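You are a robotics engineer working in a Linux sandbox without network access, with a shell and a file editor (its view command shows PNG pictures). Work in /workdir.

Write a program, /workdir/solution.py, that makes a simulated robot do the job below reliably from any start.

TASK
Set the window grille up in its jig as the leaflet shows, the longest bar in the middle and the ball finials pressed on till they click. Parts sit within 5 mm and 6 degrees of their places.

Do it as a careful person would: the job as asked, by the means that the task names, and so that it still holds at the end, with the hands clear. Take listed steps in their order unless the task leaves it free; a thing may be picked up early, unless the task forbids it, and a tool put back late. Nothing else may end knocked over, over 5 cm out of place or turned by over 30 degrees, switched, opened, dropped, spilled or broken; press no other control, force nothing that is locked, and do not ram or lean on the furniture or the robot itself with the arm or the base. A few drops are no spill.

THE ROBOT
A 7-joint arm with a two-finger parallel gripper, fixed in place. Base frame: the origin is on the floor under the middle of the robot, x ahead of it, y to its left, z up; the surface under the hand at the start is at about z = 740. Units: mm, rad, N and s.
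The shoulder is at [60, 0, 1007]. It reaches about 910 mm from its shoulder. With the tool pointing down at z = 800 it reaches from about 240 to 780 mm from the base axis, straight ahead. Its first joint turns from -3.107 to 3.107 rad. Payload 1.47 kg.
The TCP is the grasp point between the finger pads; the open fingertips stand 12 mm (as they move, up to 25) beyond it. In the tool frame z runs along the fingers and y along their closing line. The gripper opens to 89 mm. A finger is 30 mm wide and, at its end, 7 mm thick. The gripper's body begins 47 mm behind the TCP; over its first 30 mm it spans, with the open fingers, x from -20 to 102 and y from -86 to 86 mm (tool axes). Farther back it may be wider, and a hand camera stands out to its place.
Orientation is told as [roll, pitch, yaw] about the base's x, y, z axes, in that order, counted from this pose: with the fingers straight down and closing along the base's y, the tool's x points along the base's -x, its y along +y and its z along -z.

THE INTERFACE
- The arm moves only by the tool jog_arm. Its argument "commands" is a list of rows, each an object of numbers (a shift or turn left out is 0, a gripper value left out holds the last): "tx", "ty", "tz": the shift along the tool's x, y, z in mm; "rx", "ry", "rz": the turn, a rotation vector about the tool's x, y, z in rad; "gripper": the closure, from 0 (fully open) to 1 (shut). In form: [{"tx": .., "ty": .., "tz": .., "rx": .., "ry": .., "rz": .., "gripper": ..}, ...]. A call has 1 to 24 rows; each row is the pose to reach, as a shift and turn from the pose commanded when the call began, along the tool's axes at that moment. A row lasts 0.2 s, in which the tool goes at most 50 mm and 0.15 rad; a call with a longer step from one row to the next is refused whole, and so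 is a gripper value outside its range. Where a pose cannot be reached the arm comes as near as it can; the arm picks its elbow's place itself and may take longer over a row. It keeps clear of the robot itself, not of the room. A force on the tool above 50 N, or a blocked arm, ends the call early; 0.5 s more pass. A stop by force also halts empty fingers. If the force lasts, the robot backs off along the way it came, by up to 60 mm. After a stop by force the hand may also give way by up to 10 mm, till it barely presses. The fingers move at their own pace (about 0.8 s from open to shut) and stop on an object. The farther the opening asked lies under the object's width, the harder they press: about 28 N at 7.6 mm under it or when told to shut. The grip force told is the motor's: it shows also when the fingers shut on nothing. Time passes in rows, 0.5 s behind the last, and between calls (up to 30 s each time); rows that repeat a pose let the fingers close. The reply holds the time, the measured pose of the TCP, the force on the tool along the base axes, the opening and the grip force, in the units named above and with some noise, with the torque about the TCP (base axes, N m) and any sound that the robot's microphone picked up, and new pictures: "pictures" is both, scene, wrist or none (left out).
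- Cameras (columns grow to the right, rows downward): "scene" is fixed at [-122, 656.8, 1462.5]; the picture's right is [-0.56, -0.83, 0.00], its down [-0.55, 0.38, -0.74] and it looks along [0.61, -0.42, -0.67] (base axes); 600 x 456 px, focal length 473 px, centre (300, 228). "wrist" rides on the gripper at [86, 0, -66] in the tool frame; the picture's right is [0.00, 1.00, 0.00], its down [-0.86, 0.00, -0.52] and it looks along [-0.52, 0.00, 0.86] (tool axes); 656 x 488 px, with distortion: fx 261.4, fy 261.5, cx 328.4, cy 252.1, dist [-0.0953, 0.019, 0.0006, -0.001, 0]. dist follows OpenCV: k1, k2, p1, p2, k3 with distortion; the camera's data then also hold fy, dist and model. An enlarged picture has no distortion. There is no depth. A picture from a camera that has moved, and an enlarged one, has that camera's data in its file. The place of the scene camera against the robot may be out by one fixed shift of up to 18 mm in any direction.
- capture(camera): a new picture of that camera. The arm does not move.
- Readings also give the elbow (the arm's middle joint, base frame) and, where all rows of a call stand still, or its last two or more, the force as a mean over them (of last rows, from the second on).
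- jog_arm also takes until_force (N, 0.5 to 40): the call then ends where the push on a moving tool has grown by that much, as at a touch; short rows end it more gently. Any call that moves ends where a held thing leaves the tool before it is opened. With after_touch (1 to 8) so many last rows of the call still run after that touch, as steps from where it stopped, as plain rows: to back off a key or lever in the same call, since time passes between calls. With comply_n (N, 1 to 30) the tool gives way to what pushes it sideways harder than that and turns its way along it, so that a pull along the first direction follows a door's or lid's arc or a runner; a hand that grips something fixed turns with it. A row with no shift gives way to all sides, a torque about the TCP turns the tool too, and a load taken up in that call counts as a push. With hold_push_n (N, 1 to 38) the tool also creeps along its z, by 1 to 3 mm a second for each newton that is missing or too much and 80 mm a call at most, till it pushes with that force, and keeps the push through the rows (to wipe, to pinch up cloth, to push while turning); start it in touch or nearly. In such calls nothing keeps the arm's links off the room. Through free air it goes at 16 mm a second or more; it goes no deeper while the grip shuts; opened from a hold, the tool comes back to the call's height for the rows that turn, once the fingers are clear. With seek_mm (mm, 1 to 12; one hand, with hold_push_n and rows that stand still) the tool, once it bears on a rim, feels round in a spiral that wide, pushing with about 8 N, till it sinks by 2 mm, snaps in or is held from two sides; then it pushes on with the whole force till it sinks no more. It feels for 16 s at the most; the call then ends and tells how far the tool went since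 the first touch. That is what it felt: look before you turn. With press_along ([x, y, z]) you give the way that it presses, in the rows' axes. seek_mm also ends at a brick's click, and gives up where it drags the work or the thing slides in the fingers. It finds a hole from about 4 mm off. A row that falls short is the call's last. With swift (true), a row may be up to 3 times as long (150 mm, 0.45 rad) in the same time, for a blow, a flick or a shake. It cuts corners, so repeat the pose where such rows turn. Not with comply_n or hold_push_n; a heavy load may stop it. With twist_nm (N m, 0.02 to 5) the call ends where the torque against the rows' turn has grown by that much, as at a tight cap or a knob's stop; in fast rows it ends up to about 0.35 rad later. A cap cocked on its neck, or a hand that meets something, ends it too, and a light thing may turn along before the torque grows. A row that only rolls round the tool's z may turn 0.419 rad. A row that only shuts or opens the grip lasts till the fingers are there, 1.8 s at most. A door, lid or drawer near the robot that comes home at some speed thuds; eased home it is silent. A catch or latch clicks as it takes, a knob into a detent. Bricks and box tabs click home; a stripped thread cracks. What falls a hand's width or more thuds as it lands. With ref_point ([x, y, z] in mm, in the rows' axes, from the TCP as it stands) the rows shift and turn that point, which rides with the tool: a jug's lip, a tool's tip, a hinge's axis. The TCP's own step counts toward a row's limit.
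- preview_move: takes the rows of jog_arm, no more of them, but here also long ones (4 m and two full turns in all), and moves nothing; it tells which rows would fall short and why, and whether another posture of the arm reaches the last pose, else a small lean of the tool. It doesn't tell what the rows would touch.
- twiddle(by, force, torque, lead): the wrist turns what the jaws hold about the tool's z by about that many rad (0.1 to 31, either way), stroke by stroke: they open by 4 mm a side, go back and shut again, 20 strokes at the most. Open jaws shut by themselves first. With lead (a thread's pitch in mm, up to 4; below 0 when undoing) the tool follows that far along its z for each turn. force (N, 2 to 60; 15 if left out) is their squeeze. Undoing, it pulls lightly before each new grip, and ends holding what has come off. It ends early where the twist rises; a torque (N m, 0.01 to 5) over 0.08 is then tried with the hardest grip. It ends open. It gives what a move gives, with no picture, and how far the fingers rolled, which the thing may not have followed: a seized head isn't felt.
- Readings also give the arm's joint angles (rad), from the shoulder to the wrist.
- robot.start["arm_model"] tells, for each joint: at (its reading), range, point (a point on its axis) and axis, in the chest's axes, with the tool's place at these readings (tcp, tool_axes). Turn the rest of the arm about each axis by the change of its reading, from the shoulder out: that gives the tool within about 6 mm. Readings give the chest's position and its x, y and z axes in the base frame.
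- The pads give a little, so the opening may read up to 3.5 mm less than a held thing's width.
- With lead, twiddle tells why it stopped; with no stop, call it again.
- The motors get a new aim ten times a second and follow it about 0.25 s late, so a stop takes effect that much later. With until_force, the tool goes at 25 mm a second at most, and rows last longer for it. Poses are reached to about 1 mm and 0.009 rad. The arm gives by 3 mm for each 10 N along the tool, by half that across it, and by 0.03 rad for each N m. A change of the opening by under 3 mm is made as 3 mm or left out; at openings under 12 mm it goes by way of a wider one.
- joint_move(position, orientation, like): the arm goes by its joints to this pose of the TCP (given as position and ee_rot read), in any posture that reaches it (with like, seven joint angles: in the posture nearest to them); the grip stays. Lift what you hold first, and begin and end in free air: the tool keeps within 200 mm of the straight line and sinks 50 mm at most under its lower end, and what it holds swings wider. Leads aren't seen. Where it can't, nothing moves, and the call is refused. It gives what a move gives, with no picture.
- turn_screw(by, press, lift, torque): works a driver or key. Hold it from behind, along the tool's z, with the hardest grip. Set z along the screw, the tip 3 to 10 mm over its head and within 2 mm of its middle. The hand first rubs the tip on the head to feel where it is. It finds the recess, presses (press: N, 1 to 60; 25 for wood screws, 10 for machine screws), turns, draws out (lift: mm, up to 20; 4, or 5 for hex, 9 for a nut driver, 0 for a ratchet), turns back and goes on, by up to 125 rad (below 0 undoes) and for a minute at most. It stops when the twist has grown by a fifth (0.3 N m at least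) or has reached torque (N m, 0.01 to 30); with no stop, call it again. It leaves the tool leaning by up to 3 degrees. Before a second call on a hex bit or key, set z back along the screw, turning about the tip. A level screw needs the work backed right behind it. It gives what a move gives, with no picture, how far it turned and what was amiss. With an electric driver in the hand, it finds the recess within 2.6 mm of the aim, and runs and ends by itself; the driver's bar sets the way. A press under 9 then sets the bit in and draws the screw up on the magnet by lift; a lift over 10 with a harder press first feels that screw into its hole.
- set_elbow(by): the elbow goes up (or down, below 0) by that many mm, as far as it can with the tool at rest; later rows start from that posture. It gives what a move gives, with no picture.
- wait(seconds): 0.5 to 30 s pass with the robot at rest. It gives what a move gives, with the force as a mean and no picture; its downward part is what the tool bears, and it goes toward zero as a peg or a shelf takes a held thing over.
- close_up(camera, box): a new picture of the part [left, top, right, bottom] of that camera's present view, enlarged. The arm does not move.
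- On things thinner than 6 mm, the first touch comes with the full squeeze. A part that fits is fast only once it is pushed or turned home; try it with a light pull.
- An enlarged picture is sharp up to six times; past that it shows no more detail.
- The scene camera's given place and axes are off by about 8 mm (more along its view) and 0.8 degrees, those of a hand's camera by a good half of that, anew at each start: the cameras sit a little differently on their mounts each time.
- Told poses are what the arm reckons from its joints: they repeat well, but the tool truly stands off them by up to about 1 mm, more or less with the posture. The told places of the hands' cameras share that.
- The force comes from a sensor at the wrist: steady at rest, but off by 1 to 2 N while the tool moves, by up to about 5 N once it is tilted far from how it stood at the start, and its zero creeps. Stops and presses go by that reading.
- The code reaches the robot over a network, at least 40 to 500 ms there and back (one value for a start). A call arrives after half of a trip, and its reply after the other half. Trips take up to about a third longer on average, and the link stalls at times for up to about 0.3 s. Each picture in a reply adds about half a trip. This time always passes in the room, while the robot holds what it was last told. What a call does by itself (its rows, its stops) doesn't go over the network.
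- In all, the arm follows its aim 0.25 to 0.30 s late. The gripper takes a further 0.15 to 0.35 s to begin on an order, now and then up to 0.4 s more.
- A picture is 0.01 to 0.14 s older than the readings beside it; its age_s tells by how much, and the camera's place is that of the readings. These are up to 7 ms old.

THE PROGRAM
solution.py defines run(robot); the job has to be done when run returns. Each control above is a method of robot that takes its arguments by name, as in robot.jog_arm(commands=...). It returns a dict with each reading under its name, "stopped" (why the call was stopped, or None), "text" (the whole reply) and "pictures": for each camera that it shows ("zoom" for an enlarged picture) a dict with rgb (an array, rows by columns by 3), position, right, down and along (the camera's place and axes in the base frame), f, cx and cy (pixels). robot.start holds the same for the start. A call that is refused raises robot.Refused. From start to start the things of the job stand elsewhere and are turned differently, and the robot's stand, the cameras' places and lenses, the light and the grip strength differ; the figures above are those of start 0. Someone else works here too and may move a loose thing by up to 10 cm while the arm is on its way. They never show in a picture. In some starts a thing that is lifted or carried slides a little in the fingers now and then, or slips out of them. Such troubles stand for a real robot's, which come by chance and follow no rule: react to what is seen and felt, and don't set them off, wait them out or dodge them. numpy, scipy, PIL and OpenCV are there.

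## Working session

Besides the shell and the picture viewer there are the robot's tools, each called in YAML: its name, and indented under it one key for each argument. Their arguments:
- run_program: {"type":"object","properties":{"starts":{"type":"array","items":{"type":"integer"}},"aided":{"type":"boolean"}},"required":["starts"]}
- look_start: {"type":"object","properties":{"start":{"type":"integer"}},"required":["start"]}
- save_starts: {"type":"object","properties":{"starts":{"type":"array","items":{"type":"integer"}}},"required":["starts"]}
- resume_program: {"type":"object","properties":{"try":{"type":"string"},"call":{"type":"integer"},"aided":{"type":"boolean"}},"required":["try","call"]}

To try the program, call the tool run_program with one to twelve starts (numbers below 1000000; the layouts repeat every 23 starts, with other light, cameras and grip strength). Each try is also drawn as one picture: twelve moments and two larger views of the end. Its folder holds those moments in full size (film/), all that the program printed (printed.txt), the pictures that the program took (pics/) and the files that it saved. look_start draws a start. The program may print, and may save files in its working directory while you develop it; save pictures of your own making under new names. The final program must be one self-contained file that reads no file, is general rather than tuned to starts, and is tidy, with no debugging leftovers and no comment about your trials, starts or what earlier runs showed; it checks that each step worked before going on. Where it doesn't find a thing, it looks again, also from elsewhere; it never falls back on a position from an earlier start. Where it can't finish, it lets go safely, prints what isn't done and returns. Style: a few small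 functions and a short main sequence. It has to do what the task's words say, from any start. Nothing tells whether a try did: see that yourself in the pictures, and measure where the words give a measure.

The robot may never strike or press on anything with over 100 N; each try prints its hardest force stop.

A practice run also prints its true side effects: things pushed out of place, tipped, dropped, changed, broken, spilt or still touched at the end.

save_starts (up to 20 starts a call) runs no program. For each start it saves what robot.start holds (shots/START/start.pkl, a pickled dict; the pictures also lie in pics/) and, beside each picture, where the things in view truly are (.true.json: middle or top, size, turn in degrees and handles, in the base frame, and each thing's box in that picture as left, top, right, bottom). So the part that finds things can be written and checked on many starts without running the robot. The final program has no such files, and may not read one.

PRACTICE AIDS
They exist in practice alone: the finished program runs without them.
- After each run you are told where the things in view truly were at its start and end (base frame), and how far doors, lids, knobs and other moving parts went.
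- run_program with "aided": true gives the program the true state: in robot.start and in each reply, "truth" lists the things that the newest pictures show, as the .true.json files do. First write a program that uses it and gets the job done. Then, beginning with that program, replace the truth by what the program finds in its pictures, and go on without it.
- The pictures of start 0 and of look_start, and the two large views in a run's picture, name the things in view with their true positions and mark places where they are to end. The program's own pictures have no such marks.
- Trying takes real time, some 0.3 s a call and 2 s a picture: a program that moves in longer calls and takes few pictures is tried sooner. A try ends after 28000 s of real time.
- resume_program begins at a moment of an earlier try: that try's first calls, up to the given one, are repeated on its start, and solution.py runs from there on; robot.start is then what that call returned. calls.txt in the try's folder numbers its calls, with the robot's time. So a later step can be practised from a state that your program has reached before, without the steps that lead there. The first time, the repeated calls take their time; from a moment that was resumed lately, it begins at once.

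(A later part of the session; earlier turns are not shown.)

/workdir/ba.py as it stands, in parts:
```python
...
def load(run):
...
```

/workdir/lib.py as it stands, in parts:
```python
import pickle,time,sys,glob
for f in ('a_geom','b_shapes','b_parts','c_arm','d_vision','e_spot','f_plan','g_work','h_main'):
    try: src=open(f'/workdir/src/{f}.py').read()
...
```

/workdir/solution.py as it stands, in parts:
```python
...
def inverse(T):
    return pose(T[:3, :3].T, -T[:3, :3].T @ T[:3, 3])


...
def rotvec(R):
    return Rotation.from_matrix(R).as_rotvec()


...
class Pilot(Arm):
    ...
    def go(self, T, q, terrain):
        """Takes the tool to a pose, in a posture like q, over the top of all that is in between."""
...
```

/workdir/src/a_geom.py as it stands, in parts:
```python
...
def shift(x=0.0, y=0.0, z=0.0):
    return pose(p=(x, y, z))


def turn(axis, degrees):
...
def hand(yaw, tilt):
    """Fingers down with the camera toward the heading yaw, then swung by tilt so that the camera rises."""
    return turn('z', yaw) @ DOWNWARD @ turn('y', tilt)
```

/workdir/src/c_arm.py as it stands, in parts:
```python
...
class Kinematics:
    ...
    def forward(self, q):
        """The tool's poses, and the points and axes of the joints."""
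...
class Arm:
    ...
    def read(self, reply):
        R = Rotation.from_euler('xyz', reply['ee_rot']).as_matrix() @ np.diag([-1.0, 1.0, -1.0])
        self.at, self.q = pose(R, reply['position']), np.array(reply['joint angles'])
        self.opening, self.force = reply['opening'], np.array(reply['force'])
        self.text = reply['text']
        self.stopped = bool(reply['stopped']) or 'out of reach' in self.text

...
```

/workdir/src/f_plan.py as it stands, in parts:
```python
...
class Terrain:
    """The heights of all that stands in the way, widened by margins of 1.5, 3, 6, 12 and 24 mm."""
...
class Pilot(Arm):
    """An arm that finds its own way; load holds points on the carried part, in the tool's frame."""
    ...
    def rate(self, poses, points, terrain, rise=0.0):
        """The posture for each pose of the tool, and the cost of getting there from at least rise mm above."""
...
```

run_program:
  starts: [0,1,2,3,4,5,6,7,8,9,10,11]
  aided: true

```text
start 0: the program crashed; ended at 6 s after 4 calls; force stops 0; side effects: none; picture: runs/010_start0/film.png
truly, at the start (base frame, mm): punched rail middle [764.0, 9.0, 766.0], turned -46.0 degrees; punched rail middle [802.0, 47.0, 766.0], turned -46.0 degrees; punched rail middle [841.0, 92.0, 766.0], turned -45.0 degrees; short square bar middle [443.0, 484.0, 844.0], turned -45.0 degrees; medium square bar middle [341.0, 586.0, 857.0], turned -45.0 degrees; long square bar middle [307.0, 619.0, 869.0], turned -45.0 degrees; medium square bar middle [375.0, 552.0, 857.0], turned -45.0 degrees; short square bar middle [409.0, 518.0, 844.0], turned -45.0 degrees; knuckled sleeve middle [472.0, 512.0, 770.0], turned 99.0 degrees; knuckled sleeve middle [594.0, 313.0, 770.0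], turned 32.0 degrees; knuckled sleeve middle [477.0, 143.0, 770.0], turned -172.0 degrees; scroll ring middle [237.0, 559.0, 763.0], turned -65.0 degrees; scroll ring middle [334.0, 338.0, 763.0], turned 146.0 degrees; scroll ring middle [551.0, 523.0, 763.0], turned 19.0 degrees; scroll ring middle [257.0, 254.0, 763.0], turned 78.0 degrees; ball finial middle [388.0, 139.0, 750.0], turned 171.0 degrees
truly, at the end (base frame, mm): punched rail middle [764.0, 9.0, 766.0], turned -46.0 degrees; punched rail middle [802.0, 47.0, 766.0], turned -46.0 degrees; punched rail middle [841.0, 92.0, 766.0], turned -45.0 degrees; short square bar middle [443.0, 484.0, 844.0], turned -45.0 degrees; medium square bar middle [341.0, 586.0, 857.0], turned -45.0 degrees; long square bar middle [307.0, 619.0, 869.0], turned -45.0 degrees; medium square bar middle [375.0, 552.0, 857.0], turned -45.0 degrees; short square bar middle [409.0, 518.0, 844.0], turned -45.0 degrees; knuckled sleeve middle [472.0, 512.0, 770.0], turned 99.0 degrees; knuckled sleeve middle [594.0, 313.0, 770.0], turned 32.0 degrees; knuckled sleeve middle [477.0, 143.0, 770.0], turned -172.0 degrees; scroll ring middle [237.0, 559.0, 763.0], turned -65.0 degrees; scroll ring middle [334.0, 338.0, 763.0], turned 146.0 degrees; scroll ring middle [551.0, 523.0, 763.0], turned 19.0 degrees; scroll ring middle [257.0, 254.0, 763.0], turned 78.0 degrees; ball finial middle [388.0, 139.0, 750.0], turned 171.0 degrees
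2 vm /workdir/runs/010_start0
Traceback (most recent call last):
  File "solution.py", line 402, in swing
    self.read(self.robot.joint_move(position=T[:3, 3].tolist(), orientation=angles.tolist(),
              ~~~~~~~~~~~~~~~~~~~~~^^^^^^^^^^^^^^^^^^^^^^^^^^^^^^^^^^^^^^^^^^^^^^^^^^^^^^^^^
Refused: it found no way there; nothing moved

During handling of the above exception, another exception occurred:

Traceback (most recent call last):
  File "solution.py", line 910, in run
    for a in (-45,0,45,90): view(a,360,1220,0,42)
                            ~~~~^^^^^^^^^^^^^^^^^
  File "solution.py", line 908, in view
    arm.go(T,q[0],sky); arm.pause()
    ~~~~~~^^^^^^^^^^^^
  File "solution.py", line 865, in go
    self.swing(posture)
    ~~~~~~~~~~^^^^^^^^^
  File "solution.py", line 405, in swing
    raise Trouble(f'a move was refused: {why}')
<run_path>.Trouble: a move was refused: it found no way there; nothing moved

start 1: the program crashed; ended at 2 s after 2 calls; force stops 0; side effects: none; picture: runs/010_start1/film.png
truly, at the start (base frame, mm): punched rail middle [622.0, 156.0, 766.0], turned -45.0 degrees; punched rail middle [661.0, 195.0, 766.0], turned -45.0 degrees; punched rail middle [700.0, 233.0, 766.0], turned -45.0 degrees; short square bar middle [301.0, 625.0, 844.0], turned -45.0 degrees; medium square bar middle [199.0, 727.0, 857.0], turned -45.0 degrees; long square bar middle [165.0, 761.0, 869.0], turned -45.0 degrees; medium square bar middle [233.0, 693.0, 857.0], turned -45.0 degrees; short square bar middle [267.0, 659.0, 844.0], turned -45.0 degrees; knuckled sleeve middle [41.0, 470.0, 770.0], turned -49.0 degrees; knuckled sleeve middle [175.0, 555.0, 770.0], turned -141.0 degrees; knuckled sleeve middle [262.0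, 550.0, 770.0], turned 62.0 degrees; scroll ring middle [230.0, 470.0, 763.0], turned 103.0 degrees; scroll ring middle [368.0, 498.0, 763.0], turned -58.0 degrees; scroll ring middle [241.0, 792.0, 748.0], turned -30.0 degrees; scroll ring middle [450.0, 487.0, 763.0], turned -156.0 degrees; ball finial middle [449.0, 395.0, 763.0], turned -66.0 degrees
truly, at the end (base frame, mm): punched rail middle [622.0, 156.0, 766.0], turned -45.0 degrees; punched rail middle [661.0, 195.0, 766.0], turned -45.0 degrees; punched rail middle [700.0, 233.0, 766.0], turned -45.0 degrees; short square bar middle [301.0, 625.0, 844.0], turned -45.0 degrees; knuckled sleeve middle [41.0, 470.0, 770.0], turned -49.0 degrees; knuckled sleeve middle [175.0, 555.0, 770.0], turned -141.0 degrees; knuckled sleeve middle [262.0, 550.0, 770.0], turned 62.0 degrees; scroll ring middle [230.0, 470.0, 763.0], turned 103.0 degrees; scroll ring middle [368.0, 498.0, 763.0], turned -58.0 degrees; scroll ring middle [241.0, 792.0, 748.0], turned -30.0 degrees; scroll ring middle [450.0, 487.0, 763.0], turned -156.0 degrees; ball finial middle [449.0, 395.0, 763.0], turned -66.0 degrees; ball finial middle [440.0, 115.0, 750.0], turned -65.0 degrees; ball finial middle [464.0, 71.0, 750.0], turned -69.0 degrees; ball finial middle [614.0, 99.0, 750.0], turned -77.0 degrees; ball finial middle [522.0, -34.0, 750.0], turned -127.0 degrees
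2 vm /workdir/runs/010_start1
Traceback (most recent call last):
  File "solution.py", line 402, in swing
    self.read(self.robot.joint_move(position=T[:3, 3].tolist(), orientation=angles.tolist(),
              ~~~~~~~~~~~~~~~~~~~~~^^^^^^^^^^^^^^^^^^^^^^^^^^^^^^^^^^^^^^^^^^^^^^^^^^^^^^^^^
Refused: it found no way there; nothing moved

During handling of the above exception, another exception occurred:

Traceback (most recent call last):
  File "solution.py", line 910, in run
    for a in (-45,0,45,90): view(a,360,1220,0,42)
                            ~~~~^^^^^^^^^^^^^^^^^
  File "solution.py", line 908, in view
    arm.go(T,q[0],sky); arm.pause()
    ~~~~~~^^^^^^^^^^^^
  File "solution.py", line 865, in go
    self.swing(posture)
    ~~~~~~~~~~^^^^^^^^^
  File "solution.py", line 405, in swing
    raise Trouble(f'a move was refused: {why}')
<run_path>.Trouble: a move was refused: it found no way there; nothing moved

start 2: the program crashed; ended at 5 s after 3 calls; force stops 0; side effects: none; picture: runs/010_start2/film.png
truly, at the start (base frame, mm): punched rail middle [443.0, -383.0, 766.0], turned -88.0 degrees; punched rail middle [497.0, -381.0, 766.0], turned -92.0 degrees; punched rail middle [552.0, -381.0, 766.0], turned -92.0 degrees; short square bar middle [555.0, 179.0, 844.0], turned -90.0 degrees; medium square bar middle [555.0, 323.0, 857.0], turned -90.0 degrees; long square bar middle [555.0, 371.0, 869.0], turned -90.0 degrees; medium square bar middle [555.0, 275.0, 857.0], turned -90.0 degrees; short square bar middle [555.0, 227.0, 844.0], turned -90.0 degrees; knuckled sleeve middle [396.0, 206.0, 770.0], turned -97.0 degrees; knuckled sleeve middle [419.0, 312.0, 770.0], turned -104.0 degrees; knuckled sleeve middle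 [258.0, 197.0, 770.0], turned 114.0 degrees; scroll ring middle [516.0, 105.0, 763.0], turned -115.0 degrees; scroll ring middle [552.0, 438.0, 763.0], turned 150.0 degrees; scroll ring middle [427.0, 279.0, 763.0], turned 98.0 degrees; scroll ring middle [251.0, -202.0, 763.0], turned -170.0 degrees; ball finial middle [291.0, -143.0, 750.0], turned -92.0 degrees
truly, at the end (base frame, mm): punched rail middle [443.0, -383.0, 766.0], turned -88.0 degrees; punched rail middle [497.0, -381.0, 766.0], turned -92.0 degrees; punched rail middle [552.0, -381.0, 766.0], turned -92.0 degrees; short square bar middle [555.0, 179.0, 844.0], turned -90.0 degrees; medium square bar middle [555.0, 323.0, 857.0], turned -90.0 degrees; long square bar middle [555.0, 371.0, 869.0], turned -90.0 degrees; medium square bar middle [555.0, 275.0, 857.0], turned -90.0 degrees; short square bar middle [555.0, 227.0, 844.0], turned -90.0 degrees; knuckled sleeve middle [396.0, 206.0, 770.0], turned -97.0 degrees; knuckled sleeve middle [419.0, 312.0, 770.0], turned -104.0 degrees; knuckled sleeve middle [258.0, 197.0, 770.0], turned 114.0 degrees; scroll ring middle [516.0, 105.0, 763.0], turned -115.0 degrees; scroll ring middle [552.0, 438.0, 763.0], turned 150.0 degrees; scroll ring middle [427.0, 279.0, 763.0], turned 98.0 degrees; scroll ring middle [251.0, -202.0, 763.0], turned -170.0 degrees; ball finial middle [291.0, -143.0, 750.0], turned -92.0 degrees
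2 vm /workdir/runs/010_start2
Traceback (most recent call last):
  File "solution.py", line 402, in swing
    self.read(self.robot.joint_move(position=T[:3, 3].tolist(), orientation=angles.tolist(),
              ~~~~~~~~~~~~~~~~~~~~~^^^^^^^^^^^^^^^^^^^^^^^^^^^^^^^^^^^^^^^^^^^^^^^^^^^^^^^^^
Refused: it found no way there; nothing moved

During handling of the above exception, another exception occurred:

Traceback (most recent call last):
  File "solution.py", line 910, in run
    for a in (-45,0,45,90): view(a,360,1220,0,42)
                            ~~~~^^^^^^^^^^^^^^^^^
  File "solution.py", line 908, in view
    arm.go(T,q[0],sky); arm.pause()
    ~~~~~~^^^^^^^^^^^^
  File "solution.py", line 865, in go
    self.swing(posture)
    ~~~~~~~~~~^^^^^^^^^
  File "solution.py", line 405, in swing
    raise Trouble(f'a move was refused: {why}')
<run_path>.Trouble: a move was refused: it found no way there; nothing moved

start 3: the program crashed; ended at 5 s after 3 calls; force stops 0; side effects: none; picture: runs/010_start3/film.png
truly, at the start (base frame, mm): punched rail middle [764.0, 14.0, 766.0], turned -45.0 degrees; punched rail middle [802.0, 51.0, 766.0], turned -46.0 degrees; punched rail middle [841.0, 92.0, 766.0], turned -45.0 degrees; short square bar middle [443.0, 484.0, 844.0], turned -45.0 degrees; medium square bar middle [341.0, 586.0, 857.0], turned -45.0 degrees; long square bar middle [307.0, 619.0, 869.0], turned -45.0 degrees; medium square bar middle [375.0, 552.0, 857.0], turned -45.0 degrees; short square bar middle [409.0, 518.0, 844.0], turned -45.0 degrees; knuckled sleeve middle [147.0, 375.0, 770.0], turned -56.0 degrees; knuckled sleeve middle [635.0, 408.0, 770.0], turned -159.0 degrees; knuckled sleeve middle [390.0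, 328.0, 770.0], turned 44.0 degrees; scroll ring middle [140.0, 557.0, 763.0], turned -116.0 degrees; scroll ring middle [396.0, 238.0, 763.0], turned -62.0 degrees; scroll ring middle [242.0, 317.0, 763.0], turned 50.0 degrees; scroll ring middle [382.0, 122.0, 763.0], turned 152.0 degrees; ball finial middle [458.0, 184.0, 750.0], turned 149.0 degrees
truly, at the end (base frame, mm): punched rail middle [764.0, 14.0, 766.0], turned -45.0 degrees; punched rail middle [802.0, 51.0, 766.0], turned -46.0 degrees; punched rail middle [841.0, 92.0, 766.0], turned -45.0 degrees; short square bar middle [443.0, 484.0, 844.0], turned -45.0 degrees; medium square bar middle [341.0, 586.0, 857.0], turned -45.0 degrees; long square bar middle [307.0, 619.0, 869.0], turned -45.0 degrees; medium square bar middle [375.0, 552.0, 857.0], turned -45.0 degrees; short square bar middle [409.0, 518.0, 844.0], turned -45.0 degrees; knuckled sleeve middle [147.0, 375.0, 770.0], turned -56.0 degrees; knuckled sleeve middle [635.0, 408.0, 770.0], turned -159.0 degrees; knuckled sleeve middle [390.0, 328.0, 770.0], turned 44.0 degrees; scroll ring middle [140.0, 557.0, 763.0], turned -116.0 degrees; scroll ring middle [396.0, 238.0, 763.0], turned -62.0 degrees; scroll ring middle [242.0, 317.0, 763.0], turned 50.0 degrees; scroll ring middle [382.0, 122.0, 763.0], turned 152.0 degrees; ball finial middle [458.0, 184.0, 750.0], turned 149.0 degrees
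2 vm /workdir/runs/010_start3
Traceback (most recent call last):
  File "solution.py", line 402, in swing
    self.read(self.robot.joint_move(position=T[:3, 3].tolist(), orientation=angles.tolist(),
              ~~~~~~~~~~~~~~~~~~~~~^^^^^^^^^^^^^^^^^^^^^^^^^^^^^^^^^^^^^^^^^^^^^^^^^^^^^^^^^
Refused: it found no way there; nothing moved

During handling of the above exception, another exception occurred:

Traceback (most recent call last):
  File "solution.py", line 910, in run
    for a in (-45,0,45,90): view(a,360,1220,0,42)
                            ~~~~^^^^^^^^^^^^^^^^^
  File "solution.py", line 908, in view
    arm.go(T,q[0],sky); arm.pause()
    ~~~~~~^^^^^^^^^^^^
  File "solution.py", line 865, in go
    self.swing(posture)
    ~~~~~~~~~~^^^^^^^^^
  File "solution.py", line 405, in swing
    raise Trouble(f'a move was refused: {why}')
<run_path>.Trouble: a move was refused: it found no way there; nothing moved

start 4: the program crashed; ended at 4 s after 3 calls; force stops 0; side effects: none; picture: runs/010_start4/film.png
truly, at the start (base frame, mm): punched rail middle [500.0, -430.0, 766.0], turned -90.0 degrees; punched rail middle [560.0, -434.0, 766.0], turned -89.0 degrees; punched rail middle [610.0, -430.0, 766.0], turned -90.0 degrees; short square bar middle [605.0, 129.0, 844.0], turned -90.0 degrees; medium square bar middle [605.0, 273.0, 857.0], turned -90.0 degrees; long square bar middle [605.0, 321.0, 869.0], turned -90.0 degrees; medium square bar middle [605.0, 225.0, 857.0], turned -90.0 degrees; short square bar middle [605.0, 177.0, 844.0], turned -90.0 degrees; knuckled sleeve middle [601.0, -14.0, 770.0], turned -37.0 degrees; knuckled sleeve middle [740.0, 55.0, 770.0], turned 67.0 degrees; knuckled sleeve middle [402.0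, -92.0, 770.0], turned -21.0 degrees; scroll ring middle [540.0, 102.0, 763.0], turned 94.0 degrees; scroll ring middle [553.0, 233.0, 763.0], turned 78.0 degrees; scroll ring middle [430.0, 51.0, 763.0], turned -71.0 degrees; scroll ring middle [326.0, 313.0, 763.0], turned -140.0 degrees; ball finial middle [637.0, -251.0, 750.0], turned -145.0 degrees
truly, at the end (base frame, mm): punched rail middle [500.0, -430.0, 766.0], turned -90.0 degrees; punched rail middle [560.0, -434.0, 766.0], turned -89.0 degrees; punched rail middle [610.0, -430.0, 766.0], turned -90.0 degrees; short square bar middle [605.0, 129.0, 844.0], turned -90.0 degrees; medium square bar middle [605.0, 273.0, 857.0], turned -90.0 degrees; long square bar middle [605.0, 321.0, 869.0], turned -90.0 degrees; medium square bar middle [605.0, 225.0, 857.0], turned -90.0 degrees; short square bar middle [605.0, 177.0, 844.0], turned -90.0 degrees; knuckled sleeve middle [601.0, -14.0, 770.0], turned -37.0 degrees; knuckled sleeve middle [740.0, 55.0, 770.0], turned 67.0 degrees; knuckled sleeve middle [402.0, -92.0, 770.0], turned -21.0 degrees; scroll ring middle [540.0, 102.0, 763.0], turned 94.0 degrees; scroll ring middle [553.0, 233.0, 763.0], turned 78.0 degrees; scroll ring middle [430.0, 51.0, 763.0], turned -71.0 degrees; scroll ring middle [326.0, 313.0, 763.0], turned -140.0 degrees; ball finial middle [637.0, -251.0, 750.0], turned -145.0 degrees
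2 vm /workdir/runs/010_start4
Traceback (most recent call last):
  File "solution.py", line 402, in swing
    self.read(self.robot.joint_move(position=T[:3, 3].tolist(), orientation=angles.tolist(),
              ~~~~~~~~~~~~~~~~~~~~~^^^^^^^^^^^^^^^^^^^^^^^^^^^^^^^^^^^^^^^^^^^^^^^^^^^^^^^^^
Refused: it found no way there; nothing moved

During handling of the above exception, another exception occurred:

Traceback (most recent call last):
  File "solution.py", line 910, in run
    for a in (-45,0,45,90): view(a,360,1220,0,42)
                            ~~~~^^^^^^^^^^^^^^^^^
  File "solution.py", line 908, in view
    arm.go(T,q[0],sky); arm.pause()
    ~~~~~~^^^^^^^^^^^^
  File "solution.py", line 865, in go
    self.swing(posture)
    ~~~~~~~~~~^^^^^^^^^
  File "solution.py", line 405, in swing
    raise Trouble(f'a move was refused: {why}')
<run_path>.Trouble: a move was refused: it found no way there; nothing moved

start 5: the program crashed; ended at 5 s after 3 calls; force stops 0; side effects: none; picture: runs/010_start5/film.png
truly, at the start (base frame, mm): punched rail middle [728.0, 50.0, 766.0], turned -45.0 degrees; punched rail middle [767.0, 89.0, 766.0], turned -45.0 degrees; punched rail middle [808.0, 128.0, 766.0], turned -48.0 degrees; short square bar middle [407.0, 519.0, 844.0], turned -45.0 degrees; medium square bar middle [305.0, 621.0, 857.0], turned -45.0 degrees; long square bar middle [271.0, 655.0, 869.0], turned -45.0 degrees; medium square bar middle [339.0, 587.0, 857.0], turned -45.0 degrees; short square bar middle [373.0, 553.0, 844.0], turned -45.0 degrees; knuckled sleeve middle [134.0, 436.0, 770.0], turned -66.0 degrees; knuckled sleeve middle [281.0, 510.0, 770.0], turned 158.0 degrees; knuckled sleeve middle [213.0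, 530.0, 770.0], turned -148.0 degrees; scroll ring middle [317.0, 370.0, 763.0], turned -179.0 degrees; scroll ring middle [100.0, 523.0, 763.0], turned 12.0 degrees; scroll ring middle [175.0, 571.0, 763.0], turned 139.0 degrees; scroll ring middle [362.0, 455.0, 763.0], turned 27.0 degrees; ball finial middle [545.0, 352.0, 750.0], turned -35.0 degrees
truly, at the end (base frame, mm): punched rail middle [728.0, 50.0, 766.0], turned -45.0 degrees; punched rail middle [767.0, 89.0, 766.0], turned -45.0 degrees; punched rail middle [808.0, 128.0, 766.0], turned -48.0 degrees; short square bar middle [407.0, 519.0, 844.0], turned -45.0 degrees; medium square bar middle [305.0, 621.0, 857.0], turned -45.0 degrees; long square bar middle [271.0, 655.0, 869.0], turned -45.0 degrees; medium square bar middle [339.0, 587.0, 857.0], turned -45.0 degrees; short square bar middle [373.0, 553.0, 844.0], turned -45.0 degrees; knuckled sleeve middle [134.0, 436.0, 770.0], turned -66.0 degrees; knuckled sleeve middle [281.0, 510.0, 770.0], turned 158.0 degrees; knuckled sleeve middle [213.0, 530.0, 770.0], turned -148.0 degrees; scroll ring middle [317.0, 370.0, 763.0], turned -179.0 degrees; scroll ring middle [100.0, 523.0, 763.0], turned 12.0 degrees; scroll ring middle [175.0, 571.0, 763.0], turned 139.0 degrees; scroll ring middle [362.0, 455.0, 763.0], turned 27.0 degrees; ball finial middle [545.0, 352.0, 750.0], turned -35.0 degrees
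2 vm /workdir/runs/010_start5
Traceback (most recent call last):
  File "solution.py", line 402, in swing
    self.read(self.robot.joint_move(position=T[:3, 3].tolist(), orientation=angles.tolist(),
              ~~~~~~~~~~~~~~~~~~~~~^^^^^^^^^^^^^^^^^^^^^^^^^^^^^^^^^^^^^^^^^^^^^^^^^^^^^^^^^
Refused: it found no way there; nothing moved

During handling of the above exception, another exception occurred:

Traceback (most recent call last):
  File "solution.py", line 910, in run
    for a in (-45,0,45,90): view(a,360,1220,0,42)
                            ~~~~^^^^^^^^^^^^^^^^^
  File "solution.py", line 908, in view
    arm.go(T,q[0],sky); arm.pause()
    ~~~~~~^^^^^^^^^^^^
  File "solution.py", line 865, in go
    self.swing(posture)
    ~~~~~~~~~~^^^^^^^^^
  File "solution.py", line 405, in swing
    raise Trouble(f'a move was refused: {why}')
<run_path>.Trouble: a move was refused: it found no way there; nothing moved

start 6: the program crashed; ended at 4 s after 3 calls; force stops 0; side effects: none; picture: runs/010_start6/film.png
truly, at the start (base frame, mm): punched rail middle [440.0, -481.0, 766.0], turned -90.0 degrees; punched rail middle [505.0, -480.0, 766.0], turned -90.0 degrees; punched rail middle [558.0, -483.0, 766.0], turned -84.0 degrees; short square bar middle [555.0, 79.0, 844.0], turned -90.0 degrees; medium square bar middle [555.0, 223.0, 857.0], turned -90.0 degrees; long square bar middle [555.0, 271.0, 869.0], turned -90.0 degrees; medium square bar middle [555.0, 175.0, 857.0], turned -90.0 degrees; short square bar middle [555.0, 127.0, 844.0], turned -90.0 degrees; knuckled sleeve middle [627.0, -12.0, 770.0], turned 55.0 degrees; knuckled sleeve middle [367.0, -114.0, 770.0], turned 73.0 degrees; knuckled sleeve middle [566.0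, -244.0, 770.0], turned 86.0 degrees; scroll ring middle [396.0, 101.0, 763.0], turned -179.0 degrees; scroll ring middle [282.0, -166.0, 763.0], turned 33.0 degrees; scroll ring middle [378.0, -52.0, 748.0], turned -98.0 degrees; scroll ring middle [308.0, -97.0, 763.0], turned -51.0 degrees; ball finial middle [387.0, -209.0, 750.0], turned -97.0 degrees
truly, at the end (base frame, mm): punched rail middle [440.0, -481.0, 766.0], turned -90.0 degrees; punched rail middle [505.0, -480.0, 766.0], turned -90.0 degrees; punched rail middle [558.0, -483.0, 766.0], turned -84.0 degrees; short square bar middle [555.0, 79.0, 844.0], turned -90.0 degrees; medium square bar middle [555.0, 223.0, 857.0], turned -90.0 degrees; long square bar middle [555.0, 271.0, 869.0], turned -90.0 degrees; medium square bar middle [555.0, 175.0, 857.0], turned -90.0 degrees; short square bar middle [555.0, 127.0, 844.0], turned -90.0 degrees; knuckled sleeve middle [627.0, -12.0, 770.0], turned 55.0 degrees; knuckled sleeve middle [367.0, -114.0, 770.0], turned 73.0 degrees; knuckled sleeve middle [566.0, -244.0, 770.0], turned 86.0 degrees; scroll ring middle [396.0, 101.0, 763.0], turned -179.0 degrees; scroll ring middle [282.0, -166.0, 763.0], turned 33.0 degrees; scroll ring middle [378.0, -52.0, 748.0], turned -98.0 degrees; scroll ring middle [308.0, -97.0, 763.0], turned -51.0 degrees; ball finial middle [387.0, -209.0, 750.0], turned -97.0 degrees
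2 vm /workdir/runs/010_start6
Traceback (most recent call last):
  File "solution.py", line 402, in swing
    self.read(self.robot.joint_move(position=T[:3, 3].tolist(), orientation=angles.tolist(),
              ~~~~~~~~~~~~~~~~~~~~~^^^^^^^^^^^^^^^^^^^^^^^^^^^^^^^^^^^^^^^^^^^^^^^^^^^^^^^^^
Refused: it found no way there; nothing moved

During handling of the above exception, another exception occurred:

Traceback (most recent call last):
  File "solution.py", line 910, in run
    for a in (-45,0,45,90): view(a,360,1220,0,42)
                            ~~~~^^^^^^^^^^^^^^^^^
  File "solution.py", line 908, in view
    arm.go(T,q[0],sky); arm.pause()
    ~~~~~~^^^^^^^^^^^^
  File "solution.py", line 865, in go
    self.swing(posture)
    ~~~~~~~~~~^^^^^^^^^
  File "solution.py", line 405, in swing
    raise Trouble(f'a move was refused: {why}')
<run_path>.Trouble: a move was refused: it found no way there; nothing moved

start 7: the program crashed; ended at 5 s after 3 calls; force stops 0; side effects: none; picture: runs/010_start7/film.png
truly, at the start (base frame, mm): punched rail middle [658.0, 120.0, 766.0], turned -45.0 degrees; punched rail middle [705.0, 166.0, 766.0], turned -48.0 degrees; punched rail middle [739.0, 207.0, 766.0], turned -45.0 degrees; short square bar middle [336.0, 590.0, 844.0], turned -45.0 degrees; medium square bar middle [235.0, 692.0, 857.0], turned -45.0 degrees; long square bar middle [201.0, 726.0, 869.0], turned -45.0 degrees; medium square bar middle [269.0, 658.0, 857.0], turned -45.0 degrees; short square bar middle [303.0, 624.0, 844.0], turned -45.0 degrees; knuckled sleeve middle [144.0, 392.0, 770.0], turned 93.0 degrees; knuckled sleeve middle [192.0, 510.0, 770.0], turned -121.0 degrees; knuckled sleeve middle [308.0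, 238.0, 770.0], turned -120.0 degrees; scroll ring middle [24.0, 526.0, 763.0], turned -30.0 degrees; scroll ring middle [71.0, 684.0, 763.0], turned 6.0 degrees; scroll ring middle [276.0, 502.0, 763.0], turned -147.0 degrees; scroll ring middle [375.0, 206.0, 763.0], turned 57.0 degrees; ball finial middle [231.0, 260.0, 750.0], turned -107.0 degrees
truly, at the end (base frame, mm): punched rail middle [658.0, 120.0, 766.0], turned -45.0 degrees; punched rail middle [705.0, 166.0, 766.0], turned -48.0 degrees; punched rail middle [739.0, 207.0, 766.0], turned -45.0 degrees; short square bar middle [336.0, 590.0, 844.0], turned -45.0 degrees; medium square bar middle [235.0, 692.0, 857.0], turned -45.0 degrees; long square bar middle [201.0, 726.0, 869.0], turned -45.0 degrees; medium square bar middle [269.0, 658.0, 857.0], turned -45.0 degrees; short square bar middle [303.0, 624.0, 844.0], turned -45.0 degrees; knuckled sleeve middle [144.0, 392.0, 770.0], turned 93.0 degrees; knuckled sleeve middle [308.0, 238.0, 770.0], turned -120.0 degrees; scroll ring middle [276.0, 502.0, 763.0], turned -147.0 degrees; scroll ring middle [375.0, 206.0, 763.0], turned 57.0 degrees; ball finial middle [231.0, 260.0, 750.0], turned -107.0 degrees; ball finial middle [681.0, 390.0, 750.0], turned 60.0 degrees; ball finial middle [768.0, 255.0, 750.0], turned -36.0 degrees; ball finial middle [642.0, 67.0, 750.0], turned -82.0 degrees
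2 vm /workdir/runs/010_start7
Traceback (most recent call last):
  File "solution.py", line 402, in swing
    self.read(self.robot.joint_move(position=T[:3, 3].tolist(), orientation=angles.tolist(),
              ~~~~~~~~~~~~~~~~~~~~~^^^^^^^^^^^^^^^^^^^^^^^^^^^^^^^^^^^^^^^^^^^^^^^^^^^^^^^^^
Refused: it found no way there; nothing moved

During handling of the above exception, another exception occurred:

Traceback (most recent call last):
  File "solution.py", line 910, in run
    for a in (-45,0,45,90): view(a,360,1220,0,42)
                            ~~~~^^^^^^^^^^^^^^^^^
  File "solution.py", line 908, in view
    arm.go(T,q[0],sky); arm.pause()
    ~~~~~~^^^^^^^^^^^^
  File "solution.py", line 865, in go
    self.swing(posture)
    ~~~~~~~~~~^^^^^^^^^
  File "solution.py", line 405, in swing
    raise Trouble(f'a move was refused: {why}')
<run_path>.Trouble: a move was refused: it found no way there; nothing moved

start 8: the program crashed; ended at 4 s after 3 calls; force stops 0; side effects: none; picture: runs/010_start8/film.png
truly, at the start (base frame, mm): punched rail middle [658.0, 120.0, 766.0], turned -45.0 degrees; punched rail middle [703.0, 165.0, 766.0], turned -45.0 degrees; punched rail middle [737.0, 201.0, 766.0], turned -46.0 degrees; short square bar middle [336.0, 590.0, 844.0], turned -45.0 degrees; medium square bar middle [235.0, 692.0, 857.0], turned -45.0 degrees; long square bar middle [201.0, 726.0, 869.0], turned -45.0 degrees; medium square bar middle [269.0, 658.0, 857.0], turned -45.0 degrees; short square bar middle [303.0, 624.0, 844.0], turned -45.0 degrees; knuckled sleeve middle [131.0, 658.0, 770.0], turned -122.0 degrees; knuckled sleeve middle [142.0, 731.0, 770.0], turned -117.0 degrees; knuckled sleeve middle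 [40.0, 451.0, 770.0], turned 90.0 degrees; scroll ring middle [290.0, 542.0, 763.0], turned -130.0 degrees; scroll ring middle [286.0, 477.0, 763.0], turned -124.0 degrees; scroll ring middle [203.0, 566.0, 763.0], turned 48.0 degrees; scroll ring middle [379.0, 675.0, 763.0], turned 37.0 degrees; ball finial middle [648.0, 378.0, 750.0], turned -152.0 degrees
truly, at the end (base frame, mm): punched rail middle [658.0, 120.0, 766.0], turned -45.0 degrees; punched rail middle [703.0, 165.0, 766.0], turned -45.0 degrees; punched rail middle [737.0, 201.0, 766.0], turned -46.0 degrees; short square bar middle [336.0, 590.0, 844.0], turned -45.0 degrees; medium square bar middle [235.0, 692.0, 857.0], turned -45.0 degrees; long square bar middle [201.0, 726.0, 869.0], turned -45.0 degrees; medium square bar middle [269.0, 658.0, 857.0], turned -45.0 degrees; short square bar middle [303.0, 624.0, 844.0], turned -45.0 degrees; knuckled sleeve middle [131.0, 658.0, 770.0], turned -122.0 degrees; knuckled sleeve middle [142.0, 731.0, 770.0], turned -117.0 degrees; knuckled sleeve middle [40.0, 451.0, 770.0], turned 90.0 degrees; scroll ring middle [290.0, 542.0, 763.0], turned -130.0 degrees; scroll ring middle [286.0, 477.0, 763.0], turned -124.0 degrees; scroll ring middle [203.0, 566.0, 763.0], turned 48.0 degrees; scroll ring middle [379.0, 675.0, 763.0], turned 37.0 degrees; ball finial middle [648.0, 378.0, 750.0], turned -152.0 degrees
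2 vm /workdir/runs/010_start8
Traceback (most recent call last):
  File "solution.py", line 402, in swing
    self.read(self.robot.joint_move(position=T[:3, 3].tolist(), orientation=angles.tolist(),
              ~~~~~~~~~~~~~~~~~~~~~^^^^^^^^^^^^^^^^^^^^^^^^^^^^^^^^^^^^^^^^^^^^^^^^^^^^^^^^^
Refused: it found no way there; nothing moved

During handling of the above exception, another exception occurred:

Traceback (most recent call last):
  File "solution.py", line 910, in run
    for a in (-45,0,45,90): view(a,360,1220,0,42)
                            ~~~~^^^^^^^^^^^^^^^^^
  File "solution.py", line 908, in view
    arm.go(T,q[0],sky); arm.pause()
    ~~~~~~^^^^^^^^^^^^
  File "solution.py", line 865, in go
    self.swing(posture)
    ~~~~~~~~~~^^^^^^^^^
  File "solution.py", line 405, in swing
    raise Trouble(f'a move was refused: {why}')
<run_path>.Trouble: a move was refused: it found no way there; nothing moved

start 9: the program crashed; ended at 4 s after 3 calls; force stops 0; side effects: none; picture: runs/010_start9/film.png
truly, at the start (base frame, mm): punched rail middle [500.0, -330.0, 766.0], turned -90.0 degrees; punched rail middle [565.0, -329.0, 766.0], turned -91.0 degrees; punched rail middle [610.0, -330.0, 766.0], turned -90.0 degrees; short square bar middle [605.0, 229.0, 844.0], turned -90.0 degrees; medium square bar middle [605.0, 373.0, 857.0], turned -90.0 degrees; long square bar middle [605.0, 421.0, 869.0], turned -90.0 degrees; medium square bar middle [605.0, 325.0, 857.0], turned -90.0 degrees; short square bar middle [605.0, 277.0, 844.0], turned -90.0 degrees; knuckled sleeve middle [590.0, 484.0, 770.0], turned -173.0 degrees; knuckled sleeve middle [312.0, 261.0, 770.0], turned 63.0 degrees; knuckled sleeve middle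 [568.0, 353.0, 770.0], turned 41.0 degrees; scroll ring middle [497.0, 247.0, 763.0], turned -29.0 degrees; scroll ring middle [441.0, 69.0, 763.0], turned 123.0 degrees; scroll ring middle [322.0, 45.0, 763.0], turned 101.0 degrees; scroll ring middle [697.0, 139.0, 763.0], turned -22.0 degrees; ball finial middle [396.0, -120.0, 750.0], turned -87.0 degrees
truly, at the end (base frame, mm): punched rail middle [500.0, -330.0, 766.0], turned -90.0 degrees; punched rail middle [565.0, -329.0, 766.0], turned -91.0 degrees; punched rail middle [610.0, -330.0, 766.0], turned -90.0 degrees; short square bar middle [605.0, 229.0, 844.0], turned -90.0 degrees; medium square bar middle [605.0, 373.0, 857.0], turned -90.0 degrees; long square bar middle [605.0, 421.0, 869.0], turned -90.0 degrees; medium square bar middle [605.0, 325.0, 857.0], turned -90.0 degrees; short square bar middle [605.0, 277.0, 844.0], turned -90.0 degrees; knuckled sleeve middle [590.0, 484.0, 770.0], turned -173.0 degrees; knuckled sleeve middle [312.0, 261.0, 770.0], turned 63.0 degrees; knuckled sleeve middle [568.0, 353.0, 770.0], turned 41.0 degrees; scroll ring middle [497.0, 247.0, 763.0], turned -29.0 degrees; scroll ring middle [441.0, 69.0, 763.0], turned 123.0 degrees; scroll ring middle [322.0, 45.0, 763.0], turned 101.0 degrees; scroll ring middle [697.0, 139.0, 763.0], turned -22.0 degrees; ball finial middle [396.0, -120.0, 750.0], turned -87.0 degrees
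2 vm /workdir/runs/010_start9
Traceback (most recent call last):
  File "solution.py", line 402, in swing
    self.read(self.robot.joint_move(position=T[:3, 3].tolist(), orientation=angles.tolist(),
              ~~~~~~~~~~~~~~~~~~~~~^^^^^^^^^^^^^^^^^^^^^^^^^^^^^^^^^^^^^^^^^^^^^^^^^^^^^^^^^
Refused: it found no way there; nothing moved

During handling of the above exception, another exception occurred:

Traceback (most recent call last):
  File "solution.py", line 910, in run
    for a in (-45,0,45,90): view(a,360,1220,0,42)
                            ~~~~^^^^^^^^^^^^^^^^^
  File "solution.py", line 908, in view
    arm.go(T,q[0],sky); arm.pause()
    ~~~~~~^^^^^^^^^^^^
  File "solution.py", line 865, in go
    self.swing(posture)
    ~~~~~~~~~~^^^^^^^^^
  File "solution.py", line 405, in swing
    raise Trouble(f'a move was refused: {why}')
<run_path>.Trouble: a move was refused: it found no way there; nothing moved

start 10: the program crashed; ended at 4 s after 3 calls; force stops 0; side effects: none; picture: runs/010_start10/film.png
truly, at the start (base frame, mm): punched rail middle [500.0, -480.0, 766.0], turned -90.0 degrees; punched rail middle [560.0, -481.0, 766.0], turned -92.0 degrees; punched rail middle [610.0, -480.0, 766.0], turned -90.0 degrees; short square bar middle [605.0, 79.0, 844.0], turned -90.0 degrees; medium square bar middle [605.0, 223.0, 857.0], turned -90.0 degrees; long square bar middle [605.0, 271.0, 869.0], turned -90.0 degrees; medium square bar middle [605.0, 175.0, 857.0], turned -90.0 degrees; short square bar middle [605.0, 127.0, 844.0], turned -90.0 degrees; knuckled sleeve middle [747.0, -76.0, 770.0], turned 68.0 degrees; knuckled sleeve middle [609.0, -8.0, 770.0], turned 64.0 degrees; knuckled sleeve middle [332.0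, 229.0, 770.0], turned 144.0 degrees; scroll ring middle [475.0, 337.0, 763.0], turned -162.0 degrees; scroll ring middle [402.0, 194.0, 775.0], turned 19.0 degrees; scroll ring middle [356.0, -187.0, 763.0], turned 24.0 degrees; scroll ring middle [293.0, 166.0, 763.0], turned 78.0 degrees; ball finial middle [420.0, -294.0, 750.0], turned -79.0 degrees
truly, at the end (base frame, mm): punched rail middle [500.0, -480.0, 766.0], turned -90.0 degrees; punched rail middle [560.0, -481.0, 766.0], turned -92.0 degrees; punched rail middle [610.0, -480.0, 766.0], turned -90.0 degrees; short square bar middle [605.0, 79.0, 844.0], turned -90.0 degrees; medium square bar middle [605.0, 223.0, 857.0], turned -90.0 degrees; long square bar middle [605.0, 271.0, 869.0], turned -90.0 degrees; medium square bar middle [605.0, 175.0, 857.0], turned -90.0 degrees; short square bar middle [605.0, 127.0, 844.0], turned -90.0 degrees; knuckled sleeve middle [747.0, -76.0, 770.0], turned 68.0 degrees; knuckled sleeve middle [609.0, -8.0, 770.0], turned 64.0 degrees; knuckled sleeve middle [332.0, 229.0, 770.0], turned 144.0 degrees; scroll ring middle [475.0, 337.0, 763.0], turned -162.0 degrees; scroll ring middle [402.0, 194.0, 775.0], turned 19.0 degrees; scroll ring middle [356.0, -187.0, 763.0], turned 24.0 degrees; scroll ring middle [293.0, 166.0, 763.0], turned 78.0 degrees; ball finial middle [420.0, -294.0, 750.0], turned -79.0 degrees
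2 vm /workdir/runs/010_start10
Traceback (most recent call last):
  File "solution.py", line 402, in swing
    self.read(self.robot.joint_move(position=T[:3, 3].tolist(), orientation=angles.tolist(),
              ~~~~~~~~~~~~~~~~~~~~~^^^^^^^^^^^^^^^^^^^^^^^^^^^^^^^^^^^^^^^^^^^^^^^^^^^^^^^^^
Refused: it found no way there; nothing moved

During handling of the above exception, another exception occurred:

Traceback (most recent call last):
  File "solution.py", line 910, in run
    for a in (-45,0,45,90): view(a,360,1220,0,42)
                            ~~~~^^^^^^^^^^^^^^^^^
  File "solution.py", line 908, in view
    arm.go(T,q[0],sky); arm.pause()
    ~~~~~~^^^^^^^^^^^^
  File "solution.py", line 865, in go
    self.swing(posture)
    ~~~~~~~~~~^^^^^^^^^
  File "solution.py", line 405, in swing
    raise Trouble(f'a move was refused: {why}')
<run_path>.Trouble: a move was refused: it found no way there; nothing moved

start 11: the program crashed; ended at 4 s after 3 calls; force stops 0; side effects: none; picture: runs/010_start11/film.png
truly, at the start (base frame, mm): punched rail middle [728.0, 50.0, 766.0], turned -45.0 degrees; punched rail middle [756.0, 81.0, 766.0], turned -45.0 degrees; punched rail middle [798.0, 120.0, 766.0], turned -41.0 degrees; short square bar middle [407.0, 519.0, 844.0], turned -45.0 degrees; medium square bar middle [305.0, 621.0, 857.0], turned -45.0 degrees; long square bar middle [271.0, 655.0, 869.0], turned -45.0 degrees; medium square bar middle [339.0, 587.0, 857.0], turned -45.0 degrees; short square bar middle [373.0, 553.0, 844.0], turned -45.0 degrees; knuckled sleeve middle [101.0, 390.0, 770.0], turned 174.0 degrees; knuckled sleeve middle [613.0, 415.0, 770.0], turned -130.0 degrees; knuckled sleeve middle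 [542.0, 425.0, 770.0], turned 73.0 degrees; scroll ring middle [385.0, 646.0, 763.0], turned -76.0 degrees; scroll ring middle [250.0, 248.0, 763.0], turned -136.0 degrees; scroll ring middle [432.0, 182.0, 763.0], turned 136.0 degrees; scroll ring middle [216.0, 321.0, 763.0], turned -160.0 degrees; ball finial middle [555.0, 368.0, 750.0], turned -167.0 degrees
truly, at the end (base frame, mm): punched rail middle [728.0, 50.0, 766.0], turned -45.0 degrees; punched rail middle [756.0, 81.0, 766.0], turned -45.0 degrees; punched rail middle [798.0, 120.0, 766.0], turned -41.0 degrees; short square bar middle [407.0, 519.0, 844.0], turned -45.0 degrees; medium square bar middle [305.0, 621.0, 857.0], turned -45.0 degrees; long square bar middle [271.0, 655.0, 869.0], turned -45.0 degrees; medium square bar middle [339.0, 587.0, 857.0], turned -45.0 degrees; short square bar middle [373.0, 553.0, 844.0], turned -45.0 degrees; knuckled sleeve middle [101.0, 390.0, 770.0], turned 174.0 degrees; knuckled sleeve middle [613.0, 415.0, 770.0], turned -130.0 degrees; knuckled sleeve middle [542.0, 425.0, 770.0], turned 73.0 degrees; scroll ring middle [250.0, 248.0, 763.0], turned -136.0 degrees; scroll ring middle [432.0, 182.0, 763.0], turned 136.0 degrees; scroll ring middle [216.0, 321.0, 763.0], turned -160.0 degrees; ball finial middle [555.0, 368.0, 750.0], turned -167.0 degrees; ball finial middle [552.0, 0.0, 750.0], turned -63.0 degrees
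2 vm /workdir/runs/010_start11
Traceback (most recent call last):
  File "solution.py", line 402, in swing
    self.read(self.robot.joint_move(position=T[:3, 3].tolist(), orientation=angles.tolist(),
              ~~~~~~~~~~~~~~~~~~~~~^^^^^^^^^^^^^^^^^^^^^^^^^^^^^^^^^^^^^^^^^^^^^^^^^^^^^^^^^
Refused: it found no way there; nothing moved

During handling of the above exception, another exception occurred:

Traceback (most recent call last):
  File "solution.py", line 910, in run
    for a in (-45,0,45,90): view(a,360,1220,0,42)
                            ~~~~^^^^^^^^^^^^^^^^^
  File "solution.py", line 908, in view
    arm.go(T,q[0],sky); arm.pause()
    ~~~~~~^^^^^^^^^^^^
  File "solution.py", line 865, in go
    self.swing(posture)
    ~~~~~~~~~~^^^^^^^^^
  File "solution.py", line 405, in swing
    raise Trouble(f'a move was refused: {why}')
<run_path>.Trouble: a move was refused: it found no way there; nothing moved
```

```bash
cd /workdir && export OMP_NUM_THREADS=1 && cat runs/010_start1/calls.txt | cut -c1-400; cat runs/010_start4/calls.txt | cut -c1-400; cat runs/010_start0/calls.txt | cut -c1-400; cat runs/009_start4/calls.txt | cut -c1-300 | head; python - <<'E'
exec(open('lib.py').read())
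class R: pass
for s in (0,1,4):
    r=R(); r.start=pickle.load(open(f'runs/009_start{s}/survey.pkl','rb'))['start']
    arm=Pilot(r); sky=Terrain([],1005)
    T=shift(*arm.kin.shoulder[:2])@turn('z',-45)@shift(360,0,1220)@hand(0,42); q,c=arm.rate([T],arm.points,sky); print(arm.q,q,c)
    Q=np.linspace(arm.q,q[0],int(np.abs(q[0]-arm.q).max()/1.1)+2); print(Q); print(arm.kin.forward(Q)[0][:,:3,3])
E
```

```text
1 2.1 s joint_move
1 1.9 s joint_move
2 3.6 s joint_move
1 1.1 s jog_arm
2 3.1 s joint_move
3 5.1 s joint_move
1 1.2 s jog_arm
2 3.2 s joint_move
3 4.9 s joint_move
4 6.7 s joint_move
5 7.8 s wait
6 7.9 s capture
7 9.8 s joint_move
8 11.5 s joint_move
9 12.6 s wait
10 12.7 s capture
[ 0.96 -0.24 -0.37  2.12 -0.09  1.25 -2.51] [[-0.79 -0.88  0.    2.33 -0.    0.96  0.  ]] [0.]
[[ 0.96 -0.24 -0.37  2.12 -0.09  1.25 -2.51]
 [ 0.38 -0.46 -0.25  2.19 -0.06  1.15 -1.67]
 [-0.2  -0.67 -0.12  2.26 -0.03  1.06 -0.84]
 [-0.79 -0.88  0.    2.33 -0.    0.96  0.  ]]
[[ 409.79  214.82 1022.34]
 [ 463.44   42.68 1088.27]
 [ 425.81 -130.98 1156.46]
 [ 314.46 -254.66 1220.  ]]
[ 1.16 -0.05  0.04  1.81  0.    1.38 -1.94] [[-0.79 -0.88 -0.    2.33  0.    0.96 -0.  ]] [0.]
[[ 1.16 -0.05  0.04  1.81  0.    1.38 -1.94]
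 [ 0.19 -0.47  0.02  2.07  0.    1.17 -0.97]
 [-0.79 -0.88 -0.    2.33  0.    0.96 -0.  ]]
[[ 227.52  433.35 1066.58]
 [ 470.9    87.13 1154.74]
 [ 314.66 -254.66 1220.  ]]
[-0.71  0.03 -0.06  1.78  0.    1.33  2.37] [[-0.79 -0.88  0.    2.33 -0.    0.96  0.  ]] [0.]
[[-0.71  0.03 -0.06  1.78  0.    1.33  2.37]
 [-0.74 -0.27 -0.04  1.96  0.    1.21  1.58]
 [-0.76 -0.57 -0.02  2.14  0.    1.08  0.79]
 [-0.79 -0.88  0.    2.33 -0.    0.96  0.  ]]
[[ 411.62 -340.31 1045.06]
 [ 384.79 -318.52 1118.18]
 [ 351.14 -288.72 1176.83]
 [ 314.46 -254.56 1220.  ]]
```

```bash
cd /workdir && cat > build.sh <<'E'
#!/bin/bash
# usage: build.sh [extra dev files]
cd /workdir
cat src/*.py "$@" > solution.py && python -m py_compile solution.py && wc -l solution.py
E
chmod +x build.sh; cat > e6.py <<'E'

import pickle
def run(robot):
    arm=Pilot(robot); sky=Terrain([],1005); rng=np.random.default_rng(1); log=[]
    P=[(0,r,z,0,t) for r,z,t in ((420,1220,30),(390,1220,36),(360,1220,42),(360,1150,42),(330,1150,30),(300,1100,20),(420,1300,42),(480,1300,42))]
    P+=[(rng.uniform(-40,80),rng.uniform(220,700),rng.uniform(1060,1300),rng.uniform(-180,180),rng.uniform(-50,60)) for _ in range(90)]
    for az,r,z,yaw,tilt in P:
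        T=shift(*arm.kin.shoulder[:2])@turn('z',az)@shift(r,0,z)@hand(yaw,tilt)
        q,c=arm.rate([T],arm.points,sky)
        if not np.isfinite(c[0]): continue
        q0=arm.q.copy()
        try:
            arm.go(T,q[0],sky); log.append((1,q0,q[0],arm.q,T,''))
        except Trouble as e:
            way=inverse(arm.aim)@T
            t=robot.preview_move(commands=[dict(zip(('tx','ty','tz','rx','ry','rz'),np.r_[way[:3,3],rotvec(way[:3,:3])].tolist()))])['text']
            log.append((0,q0,q[0],arm.q,T,str(e)+' | '+t))
    pickle.dump(log,open('log.pkl','wb'))
E
./build.sh e6.py
```

```text
913 solution.py
```

run_program:
  starts: [4]

```text
start 4: the program crashed; ended at 0 s after 0 calls; force stops 0; side effects: none; picture: runs/011_start4/film.png
truly, at the start (base frame, mm): punched rail middle [500.0, -430.0, 766.0], turned -90.0 degrees; punched rail middle [560.0, -434.0, 766.0], turned -89.0 degrees; punched rail middle [610.0, -430.0, 766.0], turned -90.0 degrees; short square bar middle [605.0, 129.0, 844.0], turned -90.0 degrees; medium square bar middle [605.0, 273.0, 857.0], turned -90.0 degrees; long square bar middle [605.0, 321.0, 869.0], turned -90.0 degrees; medium square bar middle [605.0, 225.0, 857.0], turned -90.0 degrees; short square bar middle [605.0, 177.0, 844.0], turned -90.0 degrees; knuckled sleeve middle [601.0, -14.0, 770.0], turned -37.0 degrees; knuckled sleeve middle [740.0, 55.0, 770.0], turned 67.0 degrees; knuckled sleeve middle [402.0, -92.0, 770.0], turned -21.0 degrees; scroll ring middle [540.0, 102.0, 763.0], turned 94.0 degrees; scroll ring middle [553.0, 233.0, 763.0], turned 78.0 degrees; scroll ring middle [430.0, 51.0, 763.0], turned -71.0 degrees; scroll ring middle [326.0, 313.0, 763.0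], turned -140.0 degrees; ball finial middle [637.0, -251.0, 750.0], turned -145.0 degrees
truly, at the end (base frame, mm): punched rail middle [500.0, -430.0, 766.0], turned -90.0 degrees; punched rail middle [560.0, -434.0, 766.0], turned -89.0 degrees; punched rail middle [610.0, -430.0, 766.0], turned -90.0 degrees; short square bar middle [605.0, 129.0, 844.0], turned -90.0 degrees; medium square bar middle [605.0, 273.0, 857.0], turned -90.0 degrees; long square bar middle [605.0, 321.0, 869.0], turned -90.0 degrees; medium square bar middle [605.0, 225.0, 857.0], turned -90.0 degrees; short square bar middle [605.0, 177.0, 844.0], turned -90.0 degrees; knuckled sleeve middle [601.0, -14.0, 770.0], turned -37.0 degrees; knuckled sleeve middle [740.0, 55.0, 770.0], turned 67.0 degrees; knuckled sleeve middle [402.0, -92.0, 770.0], turned -21.0 degrees; scroll ring middle [540.0, 102.0, 763.0], turned 94.0 degrees; scroll ring middle [553.0, 233.0, 763.0], turned 78.0 degrees; scroll ring middle [430.0, 51.0, 763.0], turned -71.0 degrees; scroll ring middle [326.0, 313.0, 763.0], turned -140.0 degrees; ball finial middle [637.0, -251.0, 750.0], turned -145.0 degrees
Traceback (most recent call last):
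  File "solution.py", line 142, in <module>
    SHORT_BAR, MEDIUM_BAR, LONG_BAR = bar_kind('short bar', 181), bar_kind('medium bar', 206), bar_kind('long bar', 231)
                                      ~~~~~~~~^^^^^^^^^^^^^^^^^^
  File "solution.py", line 131, in bar_kind
    shape = Shape(Piece([(4, -length), (5, 1 - length), (5, -12), (3.5, -10)], (0, 0)),
            ^^^^^
NameError: name 'Shape' is not defined
```

```bash
cd /workdir && python - <<'E'
import pickle,numpy as np,glob
np.set_printoptions(suppress=True,precision=2,linewidth=200)
log=pickle.load(open(sorted(glob.glob('runs/011*/log.pkl'))[0],'rb'))
for ok,q0,q,q1,T,t in log:
    if not ok: print('NO',q,'at',q1,T[:3,3].round(),t[:260])
    elif np.abs(q-q1).max()>.25: print('dev',q,q1)
Q=np.array([l[3] for l in log if l[0]]); print(len(log),len(Q),Q.min(0),Q.max(0))
E
```

```text
Traceback (most recent call last):
  File "<stdin>", line 3, in <module>
IndexError: list index out of range
```

```bash
cd /workdir && git mv src/b_parts.py src/bb_parts.py 2>/dev/null || mv src/b_parts.py src/bb_parts.py; sed -i "s/'b_parts'/'bb_parts'/" lib.py; cat > build.sh <<'E'
#!/bin/bash
# usage: build.sh [extra dev files]
cd /workdir; export LC_ALL=C
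cat src/*.py "$@" > solution.py && python solution.py && wc -l solution.py
E
./build.sh e6.py
```

```text
913 solution.py
```

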